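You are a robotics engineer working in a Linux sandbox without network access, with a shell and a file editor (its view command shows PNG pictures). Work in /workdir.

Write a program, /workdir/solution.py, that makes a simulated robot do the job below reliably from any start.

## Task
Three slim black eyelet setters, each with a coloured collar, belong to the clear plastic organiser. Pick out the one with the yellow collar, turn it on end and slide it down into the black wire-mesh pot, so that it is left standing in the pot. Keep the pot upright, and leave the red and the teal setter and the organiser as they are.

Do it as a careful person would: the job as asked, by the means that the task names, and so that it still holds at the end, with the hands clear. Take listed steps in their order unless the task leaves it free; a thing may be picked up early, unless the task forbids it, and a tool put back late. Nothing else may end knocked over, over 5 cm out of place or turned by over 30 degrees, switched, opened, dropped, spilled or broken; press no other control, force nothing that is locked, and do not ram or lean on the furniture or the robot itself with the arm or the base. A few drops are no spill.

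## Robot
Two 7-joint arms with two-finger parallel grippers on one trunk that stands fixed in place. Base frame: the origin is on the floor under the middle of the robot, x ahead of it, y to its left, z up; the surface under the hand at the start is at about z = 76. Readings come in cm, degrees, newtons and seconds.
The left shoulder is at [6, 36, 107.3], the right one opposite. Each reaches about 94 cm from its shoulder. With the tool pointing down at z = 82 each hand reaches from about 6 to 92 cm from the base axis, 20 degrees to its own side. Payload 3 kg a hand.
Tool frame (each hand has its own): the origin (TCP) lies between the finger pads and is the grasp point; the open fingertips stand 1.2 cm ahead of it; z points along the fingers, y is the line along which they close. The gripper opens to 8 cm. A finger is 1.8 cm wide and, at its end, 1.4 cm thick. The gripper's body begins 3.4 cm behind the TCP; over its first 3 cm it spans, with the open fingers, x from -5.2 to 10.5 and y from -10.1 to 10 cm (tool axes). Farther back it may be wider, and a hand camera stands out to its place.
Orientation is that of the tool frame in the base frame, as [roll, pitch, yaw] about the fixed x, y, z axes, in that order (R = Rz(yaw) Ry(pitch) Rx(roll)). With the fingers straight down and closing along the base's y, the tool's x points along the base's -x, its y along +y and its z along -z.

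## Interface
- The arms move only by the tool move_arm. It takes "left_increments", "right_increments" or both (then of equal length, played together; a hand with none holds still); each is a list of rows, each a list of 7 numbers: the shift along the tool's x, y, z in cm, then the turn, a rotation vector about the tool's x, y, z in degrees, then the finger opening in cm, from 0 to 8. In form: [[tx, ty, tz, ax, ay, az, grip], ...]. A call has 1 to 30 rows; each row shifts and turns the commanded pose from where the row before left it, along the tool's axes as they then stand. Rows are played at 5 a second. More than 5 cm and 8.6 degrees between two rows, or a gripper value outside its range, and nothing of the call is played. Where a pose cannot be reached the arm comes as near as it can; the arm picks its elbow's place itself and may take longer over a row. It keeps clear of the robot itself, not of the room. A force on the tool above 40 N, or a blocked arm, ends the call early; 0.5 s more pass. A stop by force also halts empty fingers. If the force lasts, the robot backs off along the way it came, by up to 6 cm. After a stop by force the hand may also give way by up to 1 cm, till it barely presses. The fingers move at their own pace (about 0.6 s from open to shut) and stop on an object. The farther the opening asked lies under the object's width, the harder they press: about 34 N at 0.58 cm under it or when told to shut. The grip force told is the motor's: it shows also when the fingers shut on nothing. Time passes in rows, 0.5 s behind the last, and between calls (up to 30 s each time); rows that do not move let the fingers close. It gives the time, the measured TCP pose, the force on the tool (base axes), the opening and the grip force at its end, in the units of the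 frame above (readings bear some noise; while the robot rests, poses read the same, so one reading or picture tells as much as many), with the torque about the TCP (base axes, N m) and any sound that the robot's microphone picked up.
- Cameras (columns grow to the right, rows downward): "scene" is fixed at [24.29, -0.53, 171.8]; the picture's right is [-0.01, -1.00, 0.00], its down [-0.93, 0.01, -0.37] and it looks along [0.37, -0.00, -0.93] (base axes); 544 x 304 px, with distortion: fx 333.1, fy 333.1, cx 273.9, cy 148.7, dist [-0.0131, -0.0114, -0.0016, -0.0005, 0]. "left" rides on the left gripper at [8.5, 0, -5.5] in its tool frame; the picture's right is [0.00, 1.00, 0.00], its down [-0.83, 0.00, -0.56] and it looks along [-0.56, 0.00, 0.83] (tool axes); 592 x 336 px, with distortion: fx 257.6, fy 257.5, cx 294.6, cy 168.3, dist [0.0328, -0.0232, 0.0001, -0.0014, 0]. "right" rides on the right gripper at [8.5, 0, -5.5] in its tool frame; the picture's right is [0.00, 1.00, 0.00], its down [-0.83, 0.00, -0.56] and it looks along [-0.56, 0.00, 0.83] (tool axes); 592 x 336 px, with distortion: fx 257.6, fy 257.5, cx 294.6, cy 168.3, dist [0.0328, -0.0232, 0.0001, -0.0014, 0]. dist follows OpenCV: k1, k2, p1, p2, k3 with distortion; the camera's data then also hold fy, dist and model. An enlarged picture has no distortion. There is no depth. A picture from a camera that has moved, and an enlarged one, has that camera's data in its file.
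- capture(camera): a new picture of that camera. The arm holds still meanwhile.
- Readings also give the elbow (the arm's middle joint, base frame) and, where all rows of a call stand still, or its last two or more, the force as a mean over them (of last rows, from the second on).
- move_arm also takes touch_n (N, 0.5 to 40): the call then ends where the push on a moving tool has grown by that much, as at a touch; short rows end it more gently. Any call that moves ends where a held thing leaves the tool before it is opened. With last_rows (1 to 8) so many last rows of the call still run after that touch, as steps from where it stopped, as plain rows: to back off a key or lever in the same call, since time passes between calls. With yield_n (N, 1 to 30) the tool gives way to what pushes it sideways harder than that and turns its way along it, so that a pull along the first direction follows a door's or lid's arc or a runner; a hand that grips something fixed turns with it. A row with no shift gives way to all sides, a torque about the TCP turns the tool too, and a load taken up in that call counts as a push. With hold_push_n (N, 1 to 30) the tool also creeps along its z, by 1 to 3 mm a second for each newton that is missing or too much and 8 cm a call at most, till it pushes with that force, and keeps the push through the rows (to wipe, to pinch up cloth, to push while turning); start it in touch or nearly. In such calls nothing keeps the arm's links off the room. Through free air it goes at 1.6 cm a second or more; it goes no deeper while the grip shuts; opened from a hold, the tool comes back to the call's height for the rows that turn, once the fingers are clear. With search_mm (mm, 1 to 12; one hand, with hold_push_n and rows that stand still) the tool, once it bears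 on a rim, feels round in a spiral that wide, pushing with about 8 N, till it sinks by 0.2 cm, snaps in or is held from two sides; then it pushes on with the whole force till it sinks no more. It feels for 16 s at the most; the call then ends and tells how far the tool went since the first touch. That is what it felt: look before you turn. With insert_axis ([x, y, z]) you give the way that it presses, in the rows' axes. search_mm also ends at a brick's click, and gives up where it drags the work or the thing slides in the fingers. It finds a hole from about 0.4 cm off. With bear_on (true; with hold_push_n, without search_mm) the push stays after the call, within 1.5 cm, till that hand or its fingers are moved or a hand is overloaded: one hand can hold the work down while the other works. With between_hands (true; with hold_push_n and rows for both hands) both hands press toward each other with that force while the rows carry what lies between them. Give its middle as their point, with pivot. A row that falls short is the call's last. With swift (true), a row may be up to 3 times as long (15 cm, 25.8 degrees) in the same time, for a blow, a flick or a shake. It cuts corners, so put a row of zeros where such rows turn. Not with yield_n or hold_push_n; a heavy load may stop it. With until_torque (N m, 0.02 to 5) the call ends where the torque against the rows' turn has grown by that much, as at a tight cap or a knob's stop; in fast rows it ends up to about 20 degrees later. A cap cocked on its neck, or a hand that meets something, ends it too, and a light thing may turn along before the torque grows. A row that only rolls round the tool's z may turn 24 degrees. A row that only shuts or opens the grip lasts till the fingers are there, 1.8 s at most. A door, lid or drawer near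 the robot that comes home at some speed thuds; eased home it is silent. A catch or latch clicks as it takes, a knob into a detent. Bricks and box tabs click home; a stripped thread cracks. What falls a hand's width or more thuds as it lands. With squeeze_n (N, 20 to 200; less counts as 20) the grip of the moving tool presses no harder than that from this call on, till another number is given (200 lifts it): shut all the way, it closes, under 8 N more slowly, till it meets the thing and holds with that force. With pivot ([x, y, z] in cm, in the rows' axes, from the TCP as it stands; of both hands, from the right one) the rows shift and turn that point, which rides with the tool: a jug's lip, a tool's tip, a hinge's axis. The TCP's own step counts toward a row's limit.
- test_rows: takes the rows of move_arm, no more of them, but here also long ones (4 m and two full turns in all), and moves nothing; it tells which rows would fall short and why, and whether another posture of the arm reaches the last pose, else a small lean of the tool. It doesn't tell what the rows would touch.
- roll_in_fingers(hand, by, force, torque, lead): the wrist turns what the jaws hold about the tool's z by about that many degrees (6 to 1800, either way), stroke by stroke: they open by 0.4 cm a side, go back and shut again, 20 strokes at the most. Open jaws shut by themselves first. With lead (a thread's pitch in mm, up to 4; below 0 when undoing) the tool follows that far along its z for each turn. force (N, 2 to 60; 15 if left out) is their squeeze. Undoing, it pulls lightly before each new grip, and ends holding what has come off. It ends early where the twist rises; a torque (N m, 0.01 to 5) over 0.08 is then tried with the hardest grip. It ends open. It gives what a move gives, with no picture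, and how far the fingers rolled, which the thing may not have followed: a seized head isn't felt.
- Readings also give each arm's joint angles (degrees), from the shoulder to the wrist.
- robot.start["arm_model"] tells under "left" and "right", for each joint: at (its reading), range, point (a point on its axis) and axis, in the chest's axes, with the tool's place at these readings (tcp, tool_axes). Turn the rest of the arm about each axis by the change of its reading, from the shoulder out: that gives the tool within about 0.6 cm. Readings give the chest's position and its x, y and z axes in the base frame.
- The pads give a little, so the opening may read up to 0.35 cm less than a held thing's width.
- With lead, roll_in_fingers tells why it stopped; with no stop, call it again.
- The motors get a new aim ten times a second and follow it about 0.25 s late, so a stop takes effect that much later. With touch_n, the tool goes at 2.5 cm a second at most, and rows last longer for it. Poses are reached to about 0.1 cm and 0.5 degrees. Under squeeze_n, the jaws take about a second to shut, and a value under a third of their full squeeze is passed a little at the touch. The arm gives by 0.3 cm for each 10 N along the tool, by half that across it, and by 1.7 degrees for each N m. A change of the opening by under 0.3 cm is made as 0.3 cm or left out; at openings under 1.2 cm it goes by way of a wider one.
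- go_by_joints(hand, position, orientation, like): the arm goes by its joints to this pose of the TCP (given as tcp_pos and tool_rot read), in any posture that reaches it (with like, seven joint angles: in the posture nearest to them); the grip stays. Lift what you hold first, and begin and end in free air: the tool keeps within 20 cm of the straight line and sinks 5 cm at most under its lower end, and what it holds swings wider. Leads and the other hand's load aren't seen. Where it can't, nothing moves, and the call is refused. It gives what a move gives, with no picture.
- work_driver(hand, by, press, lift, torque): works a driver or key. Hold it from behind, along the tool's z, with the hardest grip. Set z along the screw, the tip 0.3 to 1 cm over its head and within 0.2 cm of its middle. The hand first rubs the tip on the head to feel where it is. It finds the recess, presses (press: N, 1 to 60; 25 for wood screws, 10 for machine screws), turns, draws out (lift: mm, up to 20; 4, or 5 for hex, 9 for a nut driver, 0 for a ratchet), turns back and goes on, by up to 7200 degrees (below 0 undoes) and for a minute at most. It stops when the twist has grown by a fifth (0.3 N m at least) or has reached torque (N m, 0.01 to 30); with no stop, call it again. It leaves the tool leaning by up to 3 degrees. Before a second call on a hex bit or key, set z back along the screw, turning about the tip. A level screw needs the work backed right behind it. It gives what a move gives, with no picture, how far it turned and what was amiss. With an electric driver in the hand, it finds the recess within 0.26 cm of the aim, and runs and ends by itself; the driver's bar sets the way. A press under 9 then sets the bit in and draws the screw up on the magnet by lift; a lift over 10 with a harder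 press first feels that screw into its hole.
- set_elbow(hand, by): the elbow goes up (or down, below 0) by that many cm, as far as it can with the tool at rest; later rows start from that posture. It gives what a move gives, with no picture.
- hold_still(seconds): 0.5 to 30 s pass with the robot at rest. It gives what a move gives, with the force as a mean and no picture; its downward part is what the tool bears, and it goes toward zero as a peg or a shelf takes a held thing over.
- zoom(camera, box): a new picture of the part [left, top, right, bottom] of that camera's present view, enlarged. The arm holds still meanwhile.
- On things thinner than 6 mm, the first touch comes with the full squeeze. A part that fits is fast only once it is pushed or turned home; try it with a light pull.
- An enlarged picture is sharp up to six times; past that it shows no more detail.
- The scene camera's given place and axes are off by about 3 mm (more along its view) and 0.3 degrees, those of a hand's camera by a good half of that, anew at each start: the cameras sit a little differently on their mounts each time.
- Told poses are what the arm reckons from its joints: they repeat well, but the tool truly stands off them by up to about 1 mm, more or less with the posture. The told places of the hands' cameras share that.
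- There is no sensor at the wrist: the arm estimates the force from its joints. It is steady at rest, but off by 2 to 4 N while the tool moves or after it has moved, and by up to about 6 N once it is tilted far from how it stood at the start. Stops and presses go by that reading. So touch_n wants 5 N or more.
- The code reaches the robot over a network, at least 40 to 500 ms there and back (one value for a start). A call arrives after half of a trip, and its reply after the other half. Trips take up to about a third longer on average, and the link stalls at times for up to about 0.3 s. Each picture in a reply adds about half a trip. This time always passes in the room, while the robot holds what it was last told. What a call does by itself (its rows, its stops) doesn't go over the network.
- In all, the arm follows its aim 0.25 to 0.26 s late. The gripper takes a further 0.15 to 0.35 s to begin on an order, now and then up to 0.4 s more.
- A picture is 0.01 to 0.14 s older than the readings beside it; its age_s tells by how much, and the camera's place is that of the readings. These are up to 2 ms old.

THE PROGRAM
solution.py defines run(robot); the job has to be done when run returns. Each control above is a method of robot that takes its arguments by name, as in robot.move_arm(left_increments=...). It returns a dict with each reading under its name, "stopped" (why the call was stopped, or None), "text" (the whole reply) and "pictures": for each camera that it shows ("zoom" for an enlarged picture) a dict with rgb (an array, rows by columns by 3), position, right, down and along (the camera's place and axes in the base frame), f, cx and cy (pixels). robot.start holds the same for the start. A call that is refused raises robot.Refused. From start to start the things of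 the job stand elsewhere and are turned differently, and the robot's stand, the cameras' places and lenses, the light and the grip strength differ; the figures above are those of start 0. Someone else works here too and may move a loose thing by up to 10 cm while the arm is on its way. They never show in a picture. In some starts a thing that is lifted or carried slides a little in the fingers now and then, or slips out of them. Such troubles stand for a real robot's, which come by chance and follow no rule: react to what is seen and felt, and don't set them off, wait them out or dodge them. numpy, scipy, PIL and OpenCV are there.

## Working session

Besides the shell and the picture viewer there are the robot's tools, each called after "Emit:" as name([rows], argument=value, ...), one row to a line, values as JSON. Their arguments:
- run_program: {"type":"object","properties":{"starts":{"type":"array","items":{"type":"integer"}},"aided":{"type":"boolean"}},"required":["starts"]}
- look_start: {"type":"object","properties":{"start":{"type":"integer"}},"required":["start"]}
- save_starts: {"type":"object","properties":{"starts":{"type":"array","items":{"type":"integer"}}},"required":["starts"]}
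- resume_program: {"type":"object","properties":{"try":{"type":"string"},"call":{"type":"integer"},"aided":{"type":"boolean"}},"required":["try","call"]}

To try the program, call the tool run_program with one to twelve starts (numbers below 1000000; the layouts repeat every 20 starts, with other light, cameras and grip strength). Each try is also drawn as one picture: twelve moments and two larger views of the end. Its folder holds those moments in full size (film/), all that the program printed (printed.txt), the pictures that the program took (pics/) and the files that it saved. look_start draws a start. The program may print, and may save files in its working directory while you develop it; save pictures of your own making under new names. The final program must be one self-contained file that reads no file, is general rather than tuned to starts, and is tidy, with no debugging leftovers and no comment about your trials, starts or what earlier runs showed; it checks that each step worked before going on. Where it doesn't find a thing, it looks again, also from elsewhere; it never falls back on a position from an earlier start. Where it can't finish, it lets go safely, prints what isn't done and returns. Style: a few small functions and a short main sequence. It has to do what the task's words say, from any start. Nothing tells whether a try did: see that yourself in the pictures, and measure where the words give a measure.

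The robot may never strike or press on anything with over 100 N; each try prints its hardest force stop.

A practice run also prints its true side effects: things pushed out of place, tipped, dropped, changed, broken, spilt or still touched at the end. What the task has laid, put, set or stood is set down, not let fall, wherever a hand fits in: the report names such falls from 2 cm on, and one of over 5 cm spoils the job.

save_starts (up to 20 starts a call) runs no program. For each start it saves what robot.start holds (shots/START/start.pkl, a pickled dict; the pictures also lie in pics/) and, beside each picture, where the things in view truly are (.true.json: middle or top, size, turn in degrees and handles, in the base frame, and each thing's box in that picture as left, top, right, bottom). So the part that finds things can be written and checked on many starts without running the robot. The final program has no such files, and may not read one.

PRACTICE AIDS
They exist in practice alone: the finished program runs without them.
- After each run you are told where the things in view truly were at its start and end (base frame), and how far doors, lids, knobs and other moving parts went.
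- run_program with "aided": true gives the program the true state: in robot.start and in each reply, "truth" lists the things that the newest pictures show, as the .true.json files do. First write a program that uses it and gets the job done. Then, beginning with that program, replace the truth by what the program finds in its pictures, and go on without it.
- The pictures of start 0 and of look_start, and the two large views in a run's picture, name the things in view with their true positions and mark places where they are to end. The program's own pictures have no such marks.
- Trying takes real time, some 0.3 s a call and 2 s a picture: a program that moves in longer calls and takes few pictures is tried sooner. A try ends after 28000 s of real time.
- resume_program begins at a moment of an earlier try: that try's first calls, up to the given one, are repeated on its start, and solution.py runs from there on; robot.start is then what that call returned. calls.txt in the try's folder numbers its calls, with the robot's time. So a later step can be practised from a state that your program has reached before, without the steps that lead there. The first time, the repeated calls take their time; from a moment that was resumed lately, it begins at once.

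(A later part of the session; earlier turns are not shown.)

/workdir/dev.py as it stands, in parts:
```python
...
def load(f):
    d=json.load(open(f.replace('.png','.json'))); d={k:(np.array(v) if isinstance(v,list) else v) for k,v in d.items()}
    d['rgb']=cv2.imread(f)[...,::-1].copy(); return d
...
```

```bash
cd /workdir && ls && cat build.sh && cat part_see.py
```

```text
brief.py
build.sh
dev.py
explore_aided.py
part_dev.py
part_move.py
part_see.py
pics
runs
sheet.py
shots
solution.py
start0
t1.py
t2.py
t3.py
t4.py
t5.py
t6.py
t7.py
v
#!/bin/sh
if [ "$1" = final ]; then cat part_see.py part_move.py | grep -v '# DEV' > solution.py; else cat part_see.py part_move.py part_dev.py > solution.py; fi
python -c "import solution" && wc -l solution.py
"""Stand the yellow-collared eyelet setter in the wire-mesh pot.

One hand picks the setter up by its middle and passes it to the other, which takes
it end-on by its grip, lowers it to the pot's floor and lets go.  Lengths are in cm.
"""
from collections import namedtuple

import cv2
import numpy as np
from scipy import ndimage
from scipy.spatial.transform import Rotation

TABLE_Z = 76.0
POT_RADIUS, POT_HEIGHT, POT_FLOOR = 3.9, 9.8, 0.35
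# The setter's parts: from and to (measured from its tip), and radius.
COLLAR, SPRING, GRIP = (0.8, 2.85, 0.69), (3.3, 9.3, 0.47), (9.7, 11.8, 0.69)
COLLAR_AT, LENGTH = 1.82, 12.5
X, Y, Z = np.eye(3)

DOWN = Rotation.from_rotvec(np.pi * Y)
CLEAR_Z, SURVEY_Z = 100.0, 106.0
STATIONS = (58, 6), (36, -10), (37, 20), (58, -20), (44, -34), (58, 30)
POT_SEEN, SETTER_GLIMPSED, SETTER_SEEN = 0.6, 0.25, 0.38

# A hold is the distance from the tip, the depth in the jaws, the angle from the tool's z
# to the tip and the offset sideways.
MIDDLE_HOLD, END_HOLD = np.array([5.0, 0.7, np.pi / 2, 0]), np.array([11.2, 0, 0, 0])
# Ways to pick the setter up, best first: distance from the tip, lean of the hand toward
# the tip, lean sideways, and whether the camera is on the tip's side (1) or the grip's (-1).
GRASPS = ((5, 0, 0, 1), (5, 0, 0.13, 1), (5, 0, -0.13, 1), (5, -0.25, 0, 1), (5, 0.25, 0, 1),
          (7, 0, 0, -1), (10.8, -0.65, 0, 1), (1.8, 0.65, 0, -1))
# Points on the front of the gripper's body and camera, and on its fingers.
GRIPPER = np.array([[x, y, -3.4] for x in np.linspace(-5.2, 10.5, 7) for y in range(-10, 11, 2)
                    if x < 5.3 or abs(y) < 5] + [[x, y, 0] for x in (-0.9, 0.9) for y in (-3, 3)])

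Setter = namedtuple("Setter", "collar axis score")  # the axis runs from tip to grip
Pot = namedtuple("Pot", "foot score")


def unit(v):
    return v / np.maximum(np.linalg.norm(v, axis=-1, keepdims=True), 1e-9)


def point_on(setter, distance):
    """The point of the setter's axis at this distance from its tip."""
    return setter.collar + (distance - COLLAR_AT) * setter.axis


def ring(radius, count):
    angle = np.arange(count) * 2 * np.pi / count
    return radius * np.stack([np.cos(angle), np.sin(angle), 0 * angle], -1)


# ---------------------------------------------------------------- seeing

class View:
    """A picture with its camera, as maps of log brightness, blackness, texture and yellowness."""

    def __init__(self, picture):
        self.position = np.asarray(picture["position"], float)
        self.axes = np.array([picture[k] for k in ("right", "down", "along")], float)
        self.focal = np.array([picture["f"], picture.get("fy", picture["f"])])
        self.centre = np.array([picture["cx"], picture["cy"]])
        self.k1, self.k2 = picture.get("dist", (0, 0))[:2]
        log = np.log(cv2.GaussianBlur(picture["rgb"].astype(np.float32), (0, 0), 0.6) + 5)
        self.light = log.mean(axis=2)
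        self.black = np.clip((np.median(self.light) - self.light - 0.1) / 0.7, 0, 1)
        detail = np.abs(self.light - cv2.GaussianBlur(self.light, (0, 0), 1.2))
        self.texture = np.tanh(cv2.GaussianBlur(detail, (0, 0), 1.0) / 0.1)
        tint = log[..., :2] - log[..., 1:]
        tint -= np.clip(np.median(tint, axis=(0, 1)), -0.05, 0.1)
        red, yellow = tint[..., 0], tint[..., 1]
        self.yellow = (np.clip((yellow - 0.1) / 0.35, 0, 1)
                       * np.clip(2 - np.abs(red - 0.23 * yellow) / 0.09, 0, 1)
                       * np.clip((self.light - 3.3) / 0.4, 0, 1))

    def sample(self, image, points):
        """The image's values at points of the room; NaN outside the picture."""
        local = (points - self.position) @ self.axes.T
        flat = local[..., :2] / np.maximum(local[..., 2:], 1e-3)
        r2 = np.minimum((flat ** 2).sum(-1, keepdims=True), 2)
        pixel = flat * (1 + self.k1 * r2 + self.k2 * r2 ** 2) * self.focal + self.centre
        return ndimage.map_coordinates(image, [pixel[..., 1], pixel[..., 0]], order=1, cval=np.nan)

    def ray(self, pixel):
        flat = (pixel - self.centre) / self.focal
        r2 = flat @ flat
        return unit(np.append(flat / (1 + self.k1 * r2 + self.k2 * r2 ** 2), 1) @ self.axes)

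    def pixel_size(self, points):
        return np.linalg.norm(points - self.position, axis=-1, keepdims=True) / self.focal[0]


def outline_step(view, image, collars, axes, part, blur):
    """Image just inside minus just outside the outline of a part, for many poses at once."""
    start, end, radius = part
    middle = collars + ((start + end) / 2 - COLLAR_AT) * axes
    sight = unit(middle - view.position)
    side = unit(np.cross(axes, sight))
    ahead = np.cross(sight, side)
    bulge = np.cross(side, axes) * np.sign(-(axes * sight).sum(-1, keepdims=True))
    half = (end - start) / 2 * axes
    gap = np.maximum(1.2 * view.pixel_size(middle), blur)
    places = [(k * half + s * radius * side, s * side)
              for k in np.linspace(-0.75, 0.75, 3 if part != SPRING else 9) for s in (-1, 1)]
    if part != SPRING:
        places += [(e * (half + 0.8 * radius * bulge) + s * 0.55 * radius * side, e * ahead)
                   for e in (-1, 1) for s in (-1, 1)]
    edge, normal = np.moveaxis(np.array(places), 1, 0)
    return np.nan_to_num(view.sample(image, middle + edge - np.minimum(gap, radius) * normal)
                         - view.sample(image, middle + edge + gap * normal))


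def part_scores(view, collars, axes, blur):
    """How well a yellow collar, and a dark spring and grip, show at these poses (0 to 1 each)."""
    collar = outline_step(view, view.yellow, collars, axes, COLLAR, blur).mean(0)
    spring, grip = (np.tanh(-outline_step(view, view.light, collars, axes, part, blur) / 0.4).mean(0)
                    for part in (SPRING, GRIP))
    black = outline_step(view, view.black, collars, axes, GRIP, blur).mean(0)
    coils = outline_step(view, view.texture, collars, axes, SPRING, blur + 0.3).mean(0)
    return np.maximum(collar, 0), np.maximum(0.15 * spring + 0.45 * coils + 0.2 * grip + 0.3 * black, 0)


def setter_score(views, collars, axes, blur):
    collar, body = np.moveaxis([part_scores(v, collars, axes, blur) for v in views], 1, 0)
    return ((collar + body) / 4 + collar * body / 2).mean(0)


def climb(score, guess, spread, rounds=20):
    """The parameters near a guess that maximise score(parameters, blur), and their score."""
    random = np.random.default_rng(0)
    best, cover = np.asarray(guess, float), np.diag(np.square(spread))
    for blur in np.geomspace(0.45, 0.03, rounds):
        tries = np.vstack([best, random.multivariate_normal(best, cover, 400)])
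        elite = tries[np.argsort(score(tries, blur))[-40:]]
        cover = 0.8 * np.cov(elite.T) + 0.25 * cover
        best = elite.mean(0)
    return best, float(score(best[None], 0.2)[0])


def refine_setter(views, guess):
    def score(poses, blur):
        return setter_score(views, poses[:, :3], unit(poses[:, 3:]), blur)
    pose, value = climb(score, np.append(guess.collar, guess.axis), [0.4] * 3 + [0.07] * 3)
    return Setter(pose[:3], unit(pose[3:]), value)


def yellow_spots(views, count):
    """Places above the table at which the views agree on a yellow spot of a collar's size."""
    spots = []
    for view in views:
        labels, n = ndimage.label(cv2.GaussianBlur(view.yellow, (0, 0), 1.2) > 0.4)
        for row, column in ndimage.center_of_mass(view.yellow, labels, range(1, n + 1)):
            ray = view.ray(np.array([column, row]))
            line = view.position + np.arange(6, 120, 0.4)[:, None] * ray
            line = line[np.abs(line[:, 2] - TABLE_Z - 7) < 7]
            if len(line) == 0:
                continue
            value = 0
            for other in views:
                core, around = (other.sample(other.yellow, line[:, None] + ring(r, 8) @ other.axes)
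                                for r in (0.35, 1.8))
                value += np.sqrt(np.maximum(np.nan_to_num(core.mean(1) - 1.5 * around.mean(1)), 0))
            spots.append((value.max(), line[value.argmax()]))
    kept = []
    for _, spot in sorted(spots, key=lambda s: -s[0]):
        if all(np.linalg.norm(spot - other) > 1 for other in kept):
            kept.append(spot)
    return kept[:count]


def find_setter(views, ignore=()):
    """The best-fitting setter in these views, or None."""
    height = np.linspace(-1, 1, 2000)
    turn = np.arange(2000) * np.pi * (3 - np.sqrt(5))
    axes = np.stack([np.cos(turn), np.sin(turn), 0 * turn], -1) * np.sqrt(1 - height ** 2)[:, None]
    axes[:, 2] = height
    guesses = []
    for spot in yellow_spots(views, 12):
        if all(np.linalg.norm(spot - place) > 2 for place in ignore):
            value = setter_score(views, spot[None], axes, 0.5)
            value[spot[2] + (LENGTH - COLLAR_AT) * height < TABLE_Z - 1] = 0
            guesses.append(Setter(spot, axes[value.argmax()], value.max()))
    fits = [refine_setter(views, g) for g in sorted(guesses, key=lambda g: -g.score)[:3]]
    return max(fits, key=lambda fit: fit.score, default=None)


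def pot_score(view, feet, blur):
    """From 0 to 1: a thin dark rim above a dark round floor, for pots at these places."""
    def light(radius, height):
        outward = ring(1, 32)
        return view.sample(view.light, feet[:, None] + radius * outward + height * Z)

    def darker(dark, bright):
        return np.nan_to_num(np.tanh((bright - dark) / 0.3)).mean(1)

    gap = (0.25 + np.maximum(blur, 1.2 * view.pixel_size(feet)))[:, None]
    rim = light(POT_RADIUS, POT_HEIGHT - 0.3)
    outer = darker(rim, light(POT_RADIUS + gap, POT_HEIGHT - 0.3))
    inner = darker(rim, light(POT_RADIUS - gap, POT_HEIGHT - 0.3))
    floor = darker(light(POT_RADIUS - gap / 2, POT_FLOOR), light(POT_RADIUS + gap, POT_FLOOR))
    middle = darker(light(POT_RADIUS / 2, POT_FLOOR), light(POT_RADIUS * 2, POT_FLOOR))
    return (np.maximum(outer, 0) * np.maximum(floor + middle, 0) / 2) ** 0.5 * 0.7 + 0.6 * inner


def find_pot(view, middle, reach):
    """The best-fitting pot within reach of a point."""
    def score(places, blur):
        return pot_score(view, np.column_stack([places, np.full(len(places), TABLE_Z)]), blur)
    steps = np.arange(-reach, reach, 0.5)
    grid = np.stack(np.meshgrid(middle[0] + steps, middle[1] + steps), -1)
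    guess = grid.reshape(-1, 2)[np.argmax([score(row, 0.4) for row in grid])]
    place, value = climb(score, guess, [0.3, 0.3], rounds=6)
    return Pot(np.append(place, TABLE_Z), value)


def fit_held(views, position, rotation, guess):
    """The setter's pose in the fingers.  The pads leave it free to slide along its axis and to
    turn between them."""
    def poses(holds):
        ahead = np.sin(holds[:, 2:3]) * X + np.cos(holds[:, 2:3]) * Z
        collars = (holds[:, :1] - COLLAR_AT) * ahead + holds[:, 1:2] * np.cross(ahead, Y) + holds[:, 3:] * Y
        return position + rotation.apply(collars), -rotation.apply(ahead)

    def score(holds, blur):
        seen = sum(sum(part_scores(v, *poses(holds), blur)) for v in views)
        return seen - 0.03 * (((holds - guess) / [1.0, 0.15, 0.12, 0.5]) ** 2).sum(1)
    hold, value = climb(score, guess, [0.8, 0.15, 0.2, 0.15])
    collar, axis = poses(hold[None])
    return Setter(collar[0], axis[0], value), hold
```

```bash
cd /workdir && cat part_move.py && cat part_dev.py && cat brief.py sheet.py dev.py
```

```text
# ---------------------------------------------------------------- moving

class Trouble(Exception):
    """A step did not work out."""


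class Hand:
    """One arm with its fingers and its camera.  Both hands share the newest reading."""

    def __init__(self, robot, name, reading):
        self.robot, self.name, self.reading = robot, name, reading
        self.side = 1 if name == "left" else -1
        self.opening = 8.0
        self.hold = None

    def pose(self):
        turn = Rotation.from_euler("xyz", self.reading[self.name + "_tool_rot"], degrees=True)
        return np.array(self.reading[self.name + "_tcp_pos"]), turn

    def holds(self):
        return self.opening == 0 and 0.6 < self.reading[self.name + "_grip_width"] < 1.8

    def rows(self, position, rotation, step):
        here, facing = self.pose()
        shift, turn = position - here, (facing.inv() * rotation).as_rotvec()
        count = int(min(30, 1 + max(np.linalg.norm(shift) / step, np.linalg.norm(turn) / 0.13)))
        rows = [[*(facing * Rotation.from_rotvec(turn * i / count)).inv().apply(shift / count),
                 *np.degrees(turn / count), self.opening] for i in range(count)]
        return {self.name + "_increments": np.array(rows).tolist()}

    def reaches(self, position, rotation):
        return "every row is in reach" in self.robot.test_rows(**self.rows(position, rotation, 4))["text"]

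    def move(self, position, rotation, step=4.0, **options):
        """Go there in a straight line; False if the hand was stopped or fell short."""
        position, rotation = dev_before(self, position, rotation)  # DEV
        held = self.holds()
        self.reading.update(self.robot.move_arm(**self.rows(position, rotation, step), **options))
        note(self, "move", position, rotation)  # DEV
        if held and not self.holds():
            raise Trouble("the setter slipped out of the fingers")
        return not self.reading["stopped"] and np.linalg.norm(self.pose()[0] - position) < 1

    def travel(self, position, rotation, opening=None):
        """Go there through free air, unwinding the wrist first if the straight way is out of reach."""
        if opening and not self.holds():
            self.opening = opening
        if not self.reaches(position, rotation):
            say("UNWIND")  # DEV
            self.rise()
            self.move(self.pose()[0], DOWN)
        if not self.move(position, rotation):
            raise Trouble(f"the {self.name} hand was held up ({self.reading['stopped'] or 'out of reach'})")

    def rise(self, height=CLEAR_Z):
        position, rotation = self.pose()
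        if position[2] < height - 1:
            self.move(np.append(position[:2], height), rotation, step=2)

    def park(self):
        place = np.array([40, 40 * self.side, SURVEY_Z])
        if np.linalg.norm(self.pose()[0] - place) > 1:
            self.rise()
            self.travel(place, DOWN)

    def set_fingers(self, opening):
        self.opening = opening
        self.reading.update(self.robot.move_arm(**{self.name + "_increments": [[0] * 6 + [opening]] * 2}))
        note(self, "fingers")  # DEV

    def look(self):
        reply = self.robot.capture(camera=self.name)  # DEV
        note(self, "look", reply=reply)  # DEV
        return View(reply["pictures"][self.name])  # DEV
        return View(self.robot.capture(camera=self.name)["pictures"][self.name])


def holding_pose(tip, ahead, across, hold):
    """The tool pose for a setter that is held so, has its tip here and points ahead,
    with the fingers closing along across."""
    distance, depth, angle, aside = hold
    across = unit(across)
    frame = Rotation.from_matrix(np.column_stack([np.cross(across, ahead), across, ahead]))
    return tip - frame.apply([-depth, aside, distance]), frame * Rotation.from_rotvec(-angle * Y)


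def shifted(pose, offset):
    """A pose moved along its own axes."""
    return pose[0] + pose[1].apply(offset), pose[1]


def grasp_pose(setter, grasp):
    """The hold and the tool pose for picking the setter up in one of the GRASPS."""
    distance, lean, roll, flip = grasp
    angle = np.pi / 2 - 0.2 * np.arcsin(setter.axis[2]) + lean
    hold = np.array([distance, flip * MIDDLE_HOLD[1], flip * angle, 0])
    across = Rotation.from_rotvec(roll * setter.axis).apply(flip * np.cross(Z, setter.axis))
    return hold, holding_pose(point_on(setter, 0), -setter.axis, across, hold)


def is_clear(pose, pot):
    """Whether the gripper keeps off the table and the pot on its way into this pose."""
    points = np.vstack([shifted(pose, GRIPPER - back * Z)[0] for back in (0, 3, 6, 9)]) - pot.foot
    beside = np.hypot(points[:, 0], points[:, 1]) > POT_RADIUS + 0.7
    return np.all(points[:, 2] > np.where(beside, 0.3, POT_HEIGHT + 0.5))


def open_place(pot, height):
    """A point over the bare front of the table, well to the left of the pot."""
    return np.array([46, np.clip(pot.foot[1] + 24, 4, 26), TABLE_Z + height])


# ---------------------------------------------------------------- the steps

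def look_down(hands, x, y, height, spread):
    """Two views from above, taken side by side with the loaded or else the nearer hand."""
    hand, other = sorted(hands, key=lambda h: (not h.holds(), -h.side * (y + 5)))
    other.park()
    hand.rise()
    views = []
    for aside in (spread, -spread):
        hand.travel(np.array([x, y + aside * hand.side, height]), DOWN, opening=8)
        views.append(hand.look())
    return views


def locate_pot(hands):
    for x, y in sorted(STATIONS):
        views = look_down(hands, x, y, SURVEY_Z, 8)
        pot = max((find_pot(view, view.position + 17 * X, 26) for view in views), key=lambda p: p.score)
        say("pot?", pot=pot)  # DEV
        if pot.score > POT_SEEN:
            return pot
    raise Trouble("no upright pot was found")


def locate_setter(hands):
    """Search the table and look closely at each likely place.  Gives the setter and its views."""
    tried = []
    for x, y in STATIONS:
        views = look_down(hands, x, y, SURVEY_Z, 8)
        for _ in range(2):
            guess = find_setter(views, tried)
            say("setter?", setter=guess)  # DEV
            if guess is None or guess.score < SETTER_GLIMPSED:
                break
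            tried.append(guess.collar)
            x, y, _ = point_on(guess, 4)
            close = look_down(hands, min(x - 3, 76), y, CLEAR_Z - 3, 7)
            setter = find_setter(close)
            say("close", setter=setter)  # DEV
            if setter and setter.score > SETTER_SEEN:
                return setter, close
    raise Trouble("the yellow setter was not found")


def try_grasp(hand, setter, views, grasp):
    """Look once more from just above, then take the setter.  False if something is in the way."""
    position, rotation = shifted(grasp_pose(setter, grasp)[1], -8 * Z)
    hand.travel(np.append(position[:2], max(position[2], CLEAR_Z - 3)), rotation, opening=3.0)
    hand.travel(position, rotation)
    view = hand.look()
    setter = refine_setter(views + [view, view], setter)
    say("inspect", [float(setter_score([v], setter.collar[None], setter.axis[None], 0.2)[0]) for v in views + [view]], setter=setter)  # DEV
    if setter_score([view], setter.collar[None], setter.axis[None], 0.2)[0] < SETTER_GLIMPSED:
        raise Trouble("the setter is no longer where it was")
    hand.hold, pose = grasp_pose(setter, grasp)
    hand.move(*shifted(pose, -6 * Z))
    hand.move(*pose, step=0.35, touch_n=6)
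    if np.linalg.norm(hand.pose()[0] - pose[0]) < 0.5:
        hand.set_fingers(0)
    if not hand.holds():
        hand.set_fingers(3.0)
        hand.move(*shifted(pose, -8 * Z), step=2)
    hand.rise(CLEAR_Z - 5)
    return hand.holds()


def pick_up(hands, pot):
    setter, views = locate_setter(hands)
    for grasp in GRASPS:
        pose = grasp_pose(setter, grasp)[1]
        able = [hand for hand in hands if is_clear(pose, pot) and hand.reaches(*pose)]
        say("grasp", grasp, len(able))  # DEV
        if able:
            hands[able[0] is hands[0]].park()
            if try_grasp(able[0], setter, views, grasp):
                return
    raise Trouble("the fingers could not get at the setter")


def lay_down(hand, pot):
    """Put the setter on the bare table."""
    angle = hand.hold[2]
    ahead = unit(hand.side * Y - 0.45 * max(0, 1 - abs(angle)) * Z) * ([1, -1, 1] if abs(angle) < 0.3 else 1)
    across = np.cross(ahead, Z) * (-1 if angle < -0.3 else 1)
    poses = [holding_pose(open_place(pot, h) + 6 * ahead[1] * Y, ahead, across, hand.hold) for h in (18, 3, -1)]
    hand.rise()
    hand.travel(*poses[0])
    hand.travel(*poses[1])
    hand.move(*poses[2], step=0.25, touch_n=5)
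    hand.set_fingers(3.0)
    hand.rise()


def hand_over(giver, taker, pot):
    """Pass the setter on, so that it points out of the taker's fingers."""
    ahead = unit(giver.side * Y - Z)
    tip = open_place(pot, 20) + 6 * ahead
    pose = holding_pose(tip, ahead, np.cross(ahead, Z), giver.hold)
    if giver.pose()[0][0] > 60:
        giver.travel(pose[0], giver.pose()[1])
    giver.travel(*pose)
    pose = holding_pose(tip, ahead, np.cross(X, ahead), END_HOLD)
    views = []
    for offset in ([4, -6.4 * giver.side, -4], [8, -2 * giver.side, -6]):
        taker.travel(*shifted(pose, offset), opening=4.4)
        views.append(taker.look())
    setter, giver.hold = fit_held(views, *giver.pose(), giver.hold)
    say("held", giver.hold, setter=setter)  # DEV
    taker.hold = END_HOLD
    pose = holding_pose(point_on(setter, 0), -setter.axis, np.cross(setter.axis, X), END_HOLD)
    taker.travel(*shifted(pose, -4 * Z))
    if taker.move(*pose, step=0.5, touch_n=6):
        taker.set_fingers(0)
    if not taker.holds():
        taker.set_fingers(4.4)
        taker.move(*shifted(pose, -6 * Z))
        raise Trouble("the second hand missed the setter")
    giver.set_fingers(4.0)
    giver.travel(*shifted(giver.pose(), -14 * Z))


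def standing_pose(hand, foot, height):
    """The tool pose that has the setter's tip this high over the pot's floor, and the setter
    leaning a little, so that it settles against the far rim."""
    return holding_pose(foot + 0.5 * X + (POT_FLOOR + height) * Z, -unit(Z + 0.1 * X), Y, hand.hold)


def stand_in_pot(hand, pot):
    hand.travel(hand.pose()[0] + 2 * Z, DOWN)
    for _ in range(4):
        pose = standing_pose(hand, pot.foot, POT_HEIGHT + 3)
        hand.travel(*pose)
        view = hand.look()
        setter, hand.hold = fit_held([view], *hand.pose(), END_HOLD)
        say("held", hand.hold, setter=setter)  # DEV
        pot = find_pot(view, pot.foot, 13)
        say("over", pot=pot)  # DEV
        if pot.score < POT_SEEN:
            raise Trouble("the pot is no longer where it was")
        if np.linalg.norm((standing_pose(hand, pot.foot, 0)[0] - pose[0])[:2]) < 0.7:
            break
    else:
        raise Trouble("the setter could not be brought over the pot")
    free = hand.move(*standing_pose(hand, pot.foot, 2), step=0.5, touch_n=6)
    around = find_pot(hand.look(), pot.foot, 13)
    say("around", pot=around)  # DEV
    if not free or np.linalg.norm(around.foot - pot.foot) > 1.2:
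        raise Trouble("the setter did not go into the pot")
    if hand.move(*standing_pose(hand, pot.foot, -2), step=0.2, touch_n=5):
        raise Trouble("the pot's floor was not felt")
    hand.set_fingers(2.6)
    hand.rise()
    return pot


def stands_in(hands, pot):
    """Whether the pot is seen upright, with the yellow collar down on its floor."""
    views = look_down(hands, pot.foot[0] + 3.5, pot.foot[1], CLEAR_Z + 3, 3)
    pot = find_pot(views[-1], pot.foot, 13)
    inside = [spot for spot in yellow_spots(views, 8)
              if np.linalg.norm((spot - pot.foot)[:2]) < POT_RADIUS and spot[2] < TABLE_Z + 5]
    say("verify", [s - pot.foot for s in inside], [[float(v.sample(v.yellow, s[None])[0]) for v in views] for s in inside], pot=pot)  # DEV
    return pot.score > POT_SEEN and any(all(v.sample(v.yellow, s[None]) > 0.2 for v in views) for s in inside)


def do_job(hands, pot):
    """Take the job on from wherever it stands.  True once the setter stands in the pot."""
    if not any(hand.holds() for hand in hands):
        if hands[0].hold is not None and stands_in(hands, pot):
            return True
        pick_up(hands, pot)
    hand, other = sorted(hands, key=lambda h: not h.holds())
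    distance, _, angle, _ = hand.hold
    if distance < 8 and angle > 1:
        hand_over(hand, other, pot)
        hand = other
    elif abs(angle) > 0.4:
        lay_down(hand, pot)
        return False
    return stands_in(hands, stand_in_pot(hand, pot))


def run(robot):
    reading = dict(robot.start)
    hands = Hand(robot, "left", reading), Hand(robot, "right", reading)
    note(hands[0], "look", reply=robot.start)  # DEV
    for _ in range(8):
        try:
            if do_job(hands, locate_pot(hands)):
                print("Done: the yellow setter stands in the pot.")
                return
        except (Trouble, robot.Refused) as trouble:
            print("Looking afresh:", trouble)
            say("TROUBLE", str(trouble))  # DEV
    print("Not done")


# DEV-BEGIN
import pickle
TRUTH, LOG, OUT = {}, [], []
def _truth(r):
    T = r.get('truth', []); T = T['things'] if isinstance(T, dict) else T
    s = ''
    for t in T:
        TRUTH[t['name']] = t
        if t['name'] in ('yellow eyelet setter', 'tool pot'): s += f" {t['name'][:4]}{t['centre']} {t['yaw']}/{t['tilt']}"
        if t['name'] == 'organiser lid': s += f" lid {t['now']}"
    return s
def note(hand, tag, position=None, rotation=None, reply=None):
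    r = reply or hand.reading; p, R = hand.pose(); s = f"{hand.reading['time_s']:5.1f} {hand.name[0]} {tag} {np.round(p,1).tolist()}"
    if position is not None: s += f" err {np.linalg.norm(p-position):.2f} {np.degrees((R.inv()*rotation).magnitude()):.1f}"
    s += f" w {hand.reading[hand.name+'_grip_width']}" + _truth(r)
    if tag != 'look' and r.get('stopped'): s += ' STOP ' + r['stopped'][:150]
    if tag != 'look' and 'sound' in r.get('text', ''): s += ' SOUND ' + r['text'][r['text'].index('sound'):][:80].replace('\n', ' ')
    if tag == 'look': LOG.append(dict(n=len(OUT), cam=hand.name, T=dict(TRUTH), pics=r['pictures'], pose=(p, R), hold=hand.hold))
    OUT.append(s)
def say(tag, *values, setter=None, pot=None):
    s = f"      {tag} " + ' '.join(str(np.round(v, 2).tolist()) if not isinstance(v, str) else v for v in values)
    if setter:
        s += f" mid {np.round(point_on(setter,4.65),1).tolist()} ax {np.round(setter.axis,2).tolist()} score {setter.score:.2f}"
        if 'yellow eyelet setter' in TRUTH:
            e = point_on(setter, 4.65) - TRUTH['yellow eyelet setter']['centre']; a = e @ setter.axis
            s += f" ERR ax {a:.2f} lat {np.linalg.norm(e-a*setter.axis):.2f}"
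    if pot:
        s += f" pot {np.round(pot.foot[:2],1).tolist()} score {pot.score:.2f}"
        if 'tool pot' in TRUTH: s += f" ERR {np.linalg.norm(pot.foot[:2]-TRUTH['tool pot']['centre'][:2]):.2f}"
    OUT.append(s)
FORCE = []
def dev_before(hand, position, rotation):
    import inspect
    if FORCE and hand.holds():
        where = [f.function for f in inspect.stack()]
        p, R = hand.pose()
        if FORCE[0][0] in where and np.linalg.norm(position - p) > 14:
            _, k = FORCE.pop(0)
            k = k if k <= 1 else 1 - k / np.linalg.norm(position - p)
            mid = p + k * (position - p), R * Rotation.from_rotvec(k * (R.inv() * rotation).as_rotvec())
            rows = hand.rows(*mid, 4); key = hand.name + '_increments'
            hand.robot.move_arm(**rows)
            hand.robot.move_arm(**{key: [[0] * 6 + [2.5]] * 3})
            hand.reading.update(hand.robot.move_arm(**{key: [[0] * 6 + [0]] * 2}))
            note(hand, 'FORCED'); raise Trouble('forced drop')
    return position, rotation
_run = run
def run(robot):
    SCENARIO(robot)
    try: _run(robot)
    finally:
        open('log.txt', 'w').write('\n'.join(OUT) + '\n'); pickle.dump(LOG, open('log.pkl', 'wb'))
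def SCENARIO(robot): pass
# DEV-END
import sys,glob,re
for d in sorted(glob.glob(f'runs/{sys.argv[1]}_start*'),key=lambda d:int(d.split('start')[1])):
    L=open(d+'/log.txt').read().splitlines()
    print('==',d, [l[:5] for l in L if l[4].isdigit()][-1], re.findall(r'yell.*?/\d+ tool.*?/\d+',' '.join(L[-4:]))[-1:])
    for l in L:
        if 'TROUBLE' in l or 'UNWIND' in l or 'FORCED' in l or ('STOP' in l and 'changed by' not in l) or 'SOUND' in l or (len(sys.argv)>2 and re.search(sys.argv[2],l)): print('  ',re.sub(r'tool\[.*?/\d+|lid \S+|stopped in ','',l.strip())[:140])
import cv2,glob,numpy as np,sys,os
d=sys.argv[1]; a=int(sys.argv[2]) if len(sys.argv)>2 else 0; b=int(sys.argv[3]) if len(sys.argv)>3 else 999
fs=sorted(f for f in glob.glob(d+'/pics/*.png') if not os.path.basename(f).startswith('000'))
print(len(fs)); fs=fs[a:b]
ims=[]
for f in fs:
    im=cv2.resize(cv2.imread(f),(592,336)); cv2.putText(im,os.path.basename(f),(5,15),0,.5,(0,255,0),1); ims.append(im)
while len(ims)%3: ims.append(ims[0]*0)
cv2.imwrite('/workdir/v/a.png',np.vstack([np.hstack(ims[i:i+3]) for i in range(0,len(ims),3)]))
import json,cv2,numpy as np,glob,pickle
def load(f):
    d=json.load(open(f.replace('.png','.json'))); d={k:(np.array(v) if isinstance(v,list) else v) for k,v in d.items()}
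    d['rgb']=cv2.imread(f)[...,::-1].copy(); return d
def proj(p,P):
    d=np.asarray(P)-p['position']; z=d@p['along']; x=d@p['right']/z; y=d@p['down']/z
    if 'dist' in p:
        k1,k2,p1,p2,k3=p['dist']; r=x*x+y*y; g=1+k1*r+k2*r*r
        x,y=x*g+2*p1*x*y+p2*(r+2*x*x),y*g+p1*(r+2*y*y)+2*p2*x*y
    return np.stack([p['cx']+p['f']*x,p['cy']+p.get('fy',p['f'])*y],-1)
def unit(v): return np.asarray(v,float)/np.linalg.norm(v)
U0=unit([.837,.008,.548])
def start_truth(i):
    T={}
    for c in ['scene','left','right']:
        for t in json.load(open(f'shots/{i}/pics/000_{c}.true.json'))['things']: T[t['name']]=t
    return np.array(T['yellow eyelet setter']['centre'])-4.65*U0,np.array(T['tool pot']['centre'])
def start(i): return pickle.load(open(f'shots/{i}/start.pkl','rb'))
def draw(p,f,S,size=160,k=2):
    c=proj(p,S.point_on(f,5.5)); im=cv2.getRectSubPix(p['rgb'][...,::-1].copy(),(size,int(size*1.3)),tuple(map(float,c))); im=cv2.resize(im,None,fx=k,fy=k,interpolation=cv2.INTER_CUBIC)
    a=unit(np.cross(f.axis,[.3,.5,.8])); b=np.cross(f.axis,a); t=np.linspace(0,6.28,30)[:,None]
    for s0,s1,r in (S.COLLAR,S.GRIP):
        P=np.vstack([S.point_on(f,s)+r*(np.cos(t)*a+np.sin(t)*b) for s in(s0,s1)])
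        q=(proj(p,P)-c+[size/2,int(size*1.3)/2])*k-.5
        if np.abs(q).max()<5000: cv2.polylines(im,[np.round(cv2.convexHull(q.astype(np.float32))).astype(np.int32)],True,(0,255,0),1)
    return im
def truth(e,S):
    T=e['T']; c=np.array(T['yellow eyelet setter']['centre']); g=T.get('yellow setter grip')
    ax=unit(g['axis']) if g else U0
    if g and np.linalg.norm(np.array(g['centre'])-c-4.5*ax)>0.5: return None
    return S.Setter(c-(4.65-S.COLLAR_AT)*ax,ax,0)
```

View /workdir/start0/pics/000_scene.png

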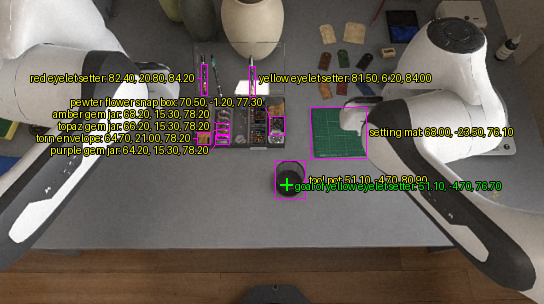

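```bash
cd /workdir && ls runs | tail -12; ls runs/007_start0; cat runs/007_start0/log.txt | cut -c1-170; cat shots/0/pics/000_scene.true.json | python -c "
import json,sys
for t in json.load(sys.stdin)['things']: print({k:v for k,v in t.items() if k!='box'})"
```

```text
006_start17
006_start18
006_start19
006_start9
007_start0
007_start1
007_start10
007_start2
007_start3
007_start4
007_start5
007_start9
calls.txt
film
film.png
log.pkl
log.txt
pics
printed.txt
solution.py
  0.0 l look [54.8, 25.9, 117.3] w 8.01 yell[81.5, 6.2, 84.0] -90.0/57 tool[51.1, -4.7, 80.9] -84.0/0
  2.1 l move [39.9, 40.0, 106.0] err 0.06 0.2 w 8.01 yell[81.5, 6.2, 84.0] -90.0/57 tool[51.1, -4.7, 80.9] -84.0/0
  4.1 r move [35.9, -18.0, 105.9] err 0.09 0.2 w 8.01 yell[81.5, 6.2, 84.0] -90.0/57 tool[51.1, -4.7, 80.9] -84.0/0
  4.1 r look [35.9, -18.0, 105.9] w 8.01 yell[81.5, 6.2, 84.0] -90.0/57 tool[51.1, -4.7, 80.9] -84.0/0
  6.5 r move [36.0, -1.9, 106.1] err 0.15 0.2 w 8.01 yell[81.5, 6.2, 84.0] -90.0/57 tool[51.1, -4.7, 80.9] -84.0/0
  6.5 r look [36.0, -1.9, 106.1] w 8.01 yell[81.5, 6.2, 84.0] -90.0/57 tool[51.1, -4.7, 80.9] -84.0/0
      pot?  pot [50.6, -5.2] score 0.90 ERR 0.65
 10.6 r move [40.1, -40.1, 105.8] err 0.28 0.5 w 8.01 yell[81.5, 6.2, 84.0] -90.0/57 tool[51.1, -4.7, 80.9] -84.0/0
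 14.0 l move [58.0, 14.2, 106.0] err 0.18 0.0 w 8.01 yell[81.5, 6.2, 84.0] -90.0/57 tool[51.1, -4.7, 80.9] -84.0/0
 14.0 l look [58.0, 14.2, 106.0] w 8.01 yell[81.5, 6.2, 84.0] -90.0/57 tool[51.1, -4.7, 80.9] -84.0/0
 16.4 l move [58.1, -2.0, 106.0] err 0.12 0.1 w 8.01 yell[81.5, 6.2, 84.0] -90.0/57 tool[51.1, -4.7, 80.9] -84.0/0
 16.4 l look [58.1, -2.0, 106.0] w 8.01 yell[81.5, 6.2, 84.0] -90.0/57 tool[51.1, -4.7, 80.9] -84.0/0
      setter?  mid [81.6, 5.9, 83.7] ax [0.84, 0.02, 0.54] score 0.56 ERR ax -0.04 lat 0.46
 21.9 l move [75.9, 12.8, 97.2] err 0.18 0.1 w 8.01 yell[81.5, 6.2, 84.0] -90.0/57 tool[51.1, -4.7, 80.9] -84.0/0 lid 144.1
 21.9 l look [75.9, 12.8, 97.2] w 8.01 yell[81.5, 6.2, 84.0] -90.0/57 tool[51.1, -4.7, 80.9] -84.0/0 lid 144.1
 24.9 l move [76.1, -1.0, 96.9] err 0.19 0.5 w 8.01 yell[81.5, 6.2, 84.0] -90.0/57 tool[51.1, -4.7, 80.9] -84.0/0 lid 144.1
 24.9 l look [76.1, -1.0, 96.9] w 8.01 yell[81.5, 6.2, 84.0] -90.0/57 tool[51.1, -4.7, 80.9] -84.0/0 lid 144.1
      close  mid [81.6, 6.0, 83.7] ax [0.83, 0.01, 0.56] score 0.63 ERR ax -0.06 lat 0.38
      grasp [5, 0, 0, 1] 1
 30.4 l move [77.9, 5.8, 97.0] err 0.07 0.6 w 3.06 yell[81.5, 6.2, 84.0] -90.0/57 tool[51.1, -4.7, 80.9] -84.0/0 lid 144.1
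 31.9 l move [77.9, 6.0, 91.6] err 0.08 0.3 w 3.06 yell[81.5, 6.2, 84.0] -90.0/57 tool[51.1, -4.7, 80.9] -84.0/0 lid 144.1
 31.9 l look [77.9, 6.0, 91.6] w 3.06 yell[81.5, 6.2, 84.0] -90.0/57 tool[51.1, -4.7, 80.9] -84.0/0 lid 144.1
      inspect [0.56, 0.63, 0.77] mid [81.7, 6.0, 83.8] ax [0.84, 0.02, 0.54] score 0.69 ERR ax 0.04 lat 0.35
 35.0 l move [78.9, 5.9, 90.0] err 0.11 0.4 w 3.06 yell[81.5, 6.2, 84.0] -90.0/57 tool[51.1, -4.7, 80.9] -84.0/0 lid 144.1
 39.4 l move [81.6, 5.9, 84.5] err 0.07 0.4 w 3.06 yell[81.5, 6.2, 84.0] -90.0/57 tool[51.1, -4.7, 80.9] -84.0/0 lid 144.2
 41.0 l fingers [81.6, 5.9, 84.6] w 0.9 yell[81.5, 6.0, 84.0] -90.0/57 tool[51.1, -4.7, 80.9] -84.0/0 lid 144.3
 42.9 l move [81.6, 6.0, 95.0] err 0.06 0.1 w 0.9 yell[81.5, 6.1, 94.4] -90.0/57 tool[51.1, -4.7, 80.9] -84.0/0 lid 144.3
 46.0 l move [45.9, 19.8, 95.7] err 0.25 0.0 w 0.9 yell[45.8, 19.9, 95.1] -90.0/57 tool[51.1, -4.7, 80.9] -84.0/0
 49.5 l move [46.0, 20.2, 95.8] err 0.14 0.5 w 0.9 yell[46.0, 20.3, 95.1] 180.0/44 tool[51.1, -4.7, 80.9] -84.0/0
 53.2 r move [42.0, 7.8, 98.1] err 0.11 0.2 w 4.41 yell[46.0, 20.2, 95.1] 179.0/44 tool[51.1, -4.7, 80.9] -84.0/0
 53.2 r look [42.0, 7.8, 98.1] w 4.41 yell[46.0, 20.3, 95.1] 179.0/44 tool[51.1, -4.7, 80.9] -84.0/0
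 54.9 r move [38.1, 9.4, 102.5] err 0.09 0.4 w 4.41 yell[46.1, 20.2, 95.1] 179.0/44 tool[51.1, -4.7, 80.9] -84.0/0
 54.9 r look [38.1, 9.4, 102.5] w 4.41 yell[46.0, 20.2, 95.1] 179.0/44 tool[51.1, -4.7, 80.9] -84.0/0
      held [5.35, 0.62, 1.43, -0.07] mid [46.0, 20.2, 94.9] ax [-0.0, -0.69, 0.73] score 1.93 ERR ax -0.17 lat 0.19
 57.5 r move [46.0, 13.0, 102.6] err 0.08 0.3 w 4.41 yell[46.0, 20.2, 95.1] 179.0/44 tool[51.1, -4.7, 80.9] -84.0/0
 59.8 r move [45.9, 15.7, 99.6] err 0.04 0.2 w 4.41 yell[46.0, 20.2, 95.1] 179.0/44 tool[51.1, -4.7, 80.9] -84.0/0
 61.9 r fingers [46.0, 15.6, 99.6] w 1.32 yell[46.0, 20.2, 95.1] 179.0/45 tool[51.1, -4.7, 80.9] -84.0/0
 63.4 l fingers [46.0, 20.1, 95.8] w 4.02 yell[46.0, 20.2, 95.1] 179.0/45 tool[51.1, -4.7, 80.9] -84.0/0
 65.2 l move [45.9, 28.8, 106.8] err 0.12 0.1 w 4.02 yell[46.1, 20.2, 95.1] 179.0/44 tool[51.1, -4.7, 80.9] -84.0/0
 67.5 r move [46.0, 15.7, 101.6] err 0.06 0.2 w 1.32 yell[45.9, 15.8, 95.2] 180.0/1 tool[51.1, -4.7, 80.9] -84.0/0
 70.5 r move [52.1, -5.2, 100.3] err 0.13 0.5 w 1.32 yell[51.5, -5.2, 94.0] 179.0/6 tool[51.1, -4.7, 80.9] -84.0/0
 70.5 r look [52.1, -5.2, 100.3] w 1.32 yell[51.5, -5.2, 94.0] 179.0/6 tool[51.1, -4.7, 80.9] -84.0/0
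      held [11.26, 0.03, 0.02, 0.0] mid [51.4, -5.2, 93.7] ax [0.12, 0.0, 0.99] score 1.26 ERR ax -0.28 lat 0.07
      over  pot [51.1, -4.7] score 0.80 ERR 0.05
 77.2 r move [52.7, -4.9, 89.6] err 0.16 0.3 w 1.32 yell[52.2, -4.8, 83.3] 179.0/5 tool[51.1, -4.7, 80.9] -84.0/0
 77.2 r look [52.7, -4.9, 89.6] w 1.32 yell[52.2, -4.8, 83.3] 179.0/5 tool[51.1, -4.7, 80.9] -84.0/0
      around  pot [51.1, -4.7] score 0.78 ERR 0.03
 81.4 r move [52.7, -4.7, 87.4] err 1.83 0.3 w 1.32 yell[52.1, -4.7, 81.1] 179.0/5 tool[51.1, -4.7, 80.9] -84.0/0 STOP stopped in row 14 (right hand): the force on the to
 82.9 r fingers [52.7, -4.7, 87.4] w 2.61 yell[52.8, -4.7, 81.0] 179.0/14 tool[51.1, -4.7, 80.9] -84.0/0
 85.2 r move [52.6, -4.8, 100.1] err 0.14 0.4 w 2.61 yell[52.8, -4.7, 81.0] 179.0/14 tool[51.1, -4.7, 80.9] -84.0/0
 88.2 r move [40.0, -40.0, 105.9] err 0.10 0.2 w 2.61 yell[52.8, -4.7, 81.0] 179.0/14 tool[51.1, -4.7, 80.9] -84.0/0
 91.8 l move [54.5, -1.7, 103.0] err 0.09 0.4 w 8.01 yell[52.8, -4.7, 81.0] 179.0/14 tool[51.1, -4.7, 80.9] -84.0/0
 91.8 l look [54.5, -1.7, 103.0] w 8.01 yell[52.8, -4.7, 81.0] 179.0/14 tool[51.1, -4.7, 80.9] -84.0/0
 93.6 l move [54.6, -7.8, 103.0] err 0.07 0.4 w 8.01 yell[52.8, -4.7, 81.0] 179.0/14 tool[51.1, -4.7, 80.9] -84.0/0
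 93.6 l look [54.6, -7.8, 103.0] w 8.01 yell[52.8, -4.7, 81.0] 179.0/14 tool[51.1, -4.7, 80.9] -84.0/0
      verify [[0.9, -0.26, 0.01]] [[1.0, 1.0]] pot [51.3, -4.8] score 0.78 ERR 0.16
{'name': 'yellow eyelet setter', 'centre': [81.5, 6.2, 84.0], 'size': [1.4, 1.4, 9.3], 'yaw': -90.0, 'tilt': 57, 'foot_top_z': [80.9, 87.1]}
{'name': 'tool pot', 'centre': [51.1, -4.7, 80.9], 'size': [8.0, 8.0, 9.8], 'yaw': -84.0, 'tilt': 0, 'foot_top_z': [76.0, 85.8]}
{'name': 'setting mat', 'centre': [68.0, -23.5, 76.1], 'size': [21.8, 16.8, 0.3], 'yaw': -89.0, 'tilt': 0, 'foot_top_z': [76.0, 76.3]}
{'name': 'eyelet pot lid', 'centre': [64.9, -1.1, 78.8], 'size': [4.8, 5.4, 0.5], 'yaw': -90.0, 'tilt': 0, 'foot_top_z': [78.6, 79.1]}
{'name': 'torn envelope', 'centre': [64.7, 21.0, 78.2], 'size': [4.4, 4.7, 0.9], 'yaw': -90.0, 'tilt': 0, 'foot_top_z': [77.7, 78.6]}
{'name': 'green button', 'centre': [64.9, 23.2, 77.4], 'size': [1.0, 1.0, 0.3], 'yaw': -70.0, 'tilt': 0, 'foot_top_z': [77.2, 77.5]}
{'name': 'gem jar lid', 'centre': [62.9, 15.3, 78.2], 'size': [3.9, 3.9, 1.0], 'yaw': -90.0, 'tilt': 90, 'foot_top_z': [76.2, 80.1]}
{'name': 'maroon button', 'centre': [66.0, 23.1, 77.4], 'size': [1.1, 1.1, 0.5], 'yaw': -70.0, 'tilt': 0, 'foot_top_z': [77.2, 77.7]}
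{'name': 'purple gem jar', 'centre': [64.2, 15.3, 78.2], 'size': [3.9, 3.9, 2.3], 'yaw': -90.0, 'tilt': 90, 'foot_top_z': [76.2, 80.1]}
{'name': 'eyelet pot', 'centre': [64.7, -1.1, 77.5], 'size': [4.5, 4.5, 2.7], 'yaw': -90.0, 'tilt': 0, 'foot_top_z': [76.2, 78.9]}
{'name': 'brad box', 'centre': [65.0, 21.2, 76.7], 'size': [5.0, 5.1, 1.0], 'yaw': -90.0, 'tilt': 0, 'foot_top_z': [76.2, 77.2]}
{'name': 'topaz gem jar', 'centre': [66.2, 15.3, 78.2], 'size': [3.9, 3.9, 2.3], 'yaw': -90.0, 'tilt': 90, 'foot_top_z': [76.2, 80.1]}
{'name': 'amber gem jar', 'centre': [68.2, 15.3, 78.2], 'size': [3.9, 3.9, 2.3], 'yaw': -90.0, 'tilt': 90, 'foot_top_z': [76.2, 80.1]}
{'name': 'eyelet dish', 'centre': [70.0, -43.0, 77.2], 'size': [11.0, 11.0, 2.4], 'yaw': -90.0, 'tilt': 0, 'foot_top_z': [76.0, 78.4]}
{'name': 'red eyelet setter', 'centre': [82.4, 20.8, 84.2], 'size': [1.4, 1.4, 9.4], 'yaw': -90.0, 'tilt': 54, 'foot_top_z': [80.9, 87.5]}
{'name': 'pewter flower snap box', 'centre': [70.5, -1.2, 77.3], 'size': [4.8, 7.0, 2.2], 'yaw': -90.0, 'tilt': 0, 'foot_top_z': [76.2, 78.3]}
```

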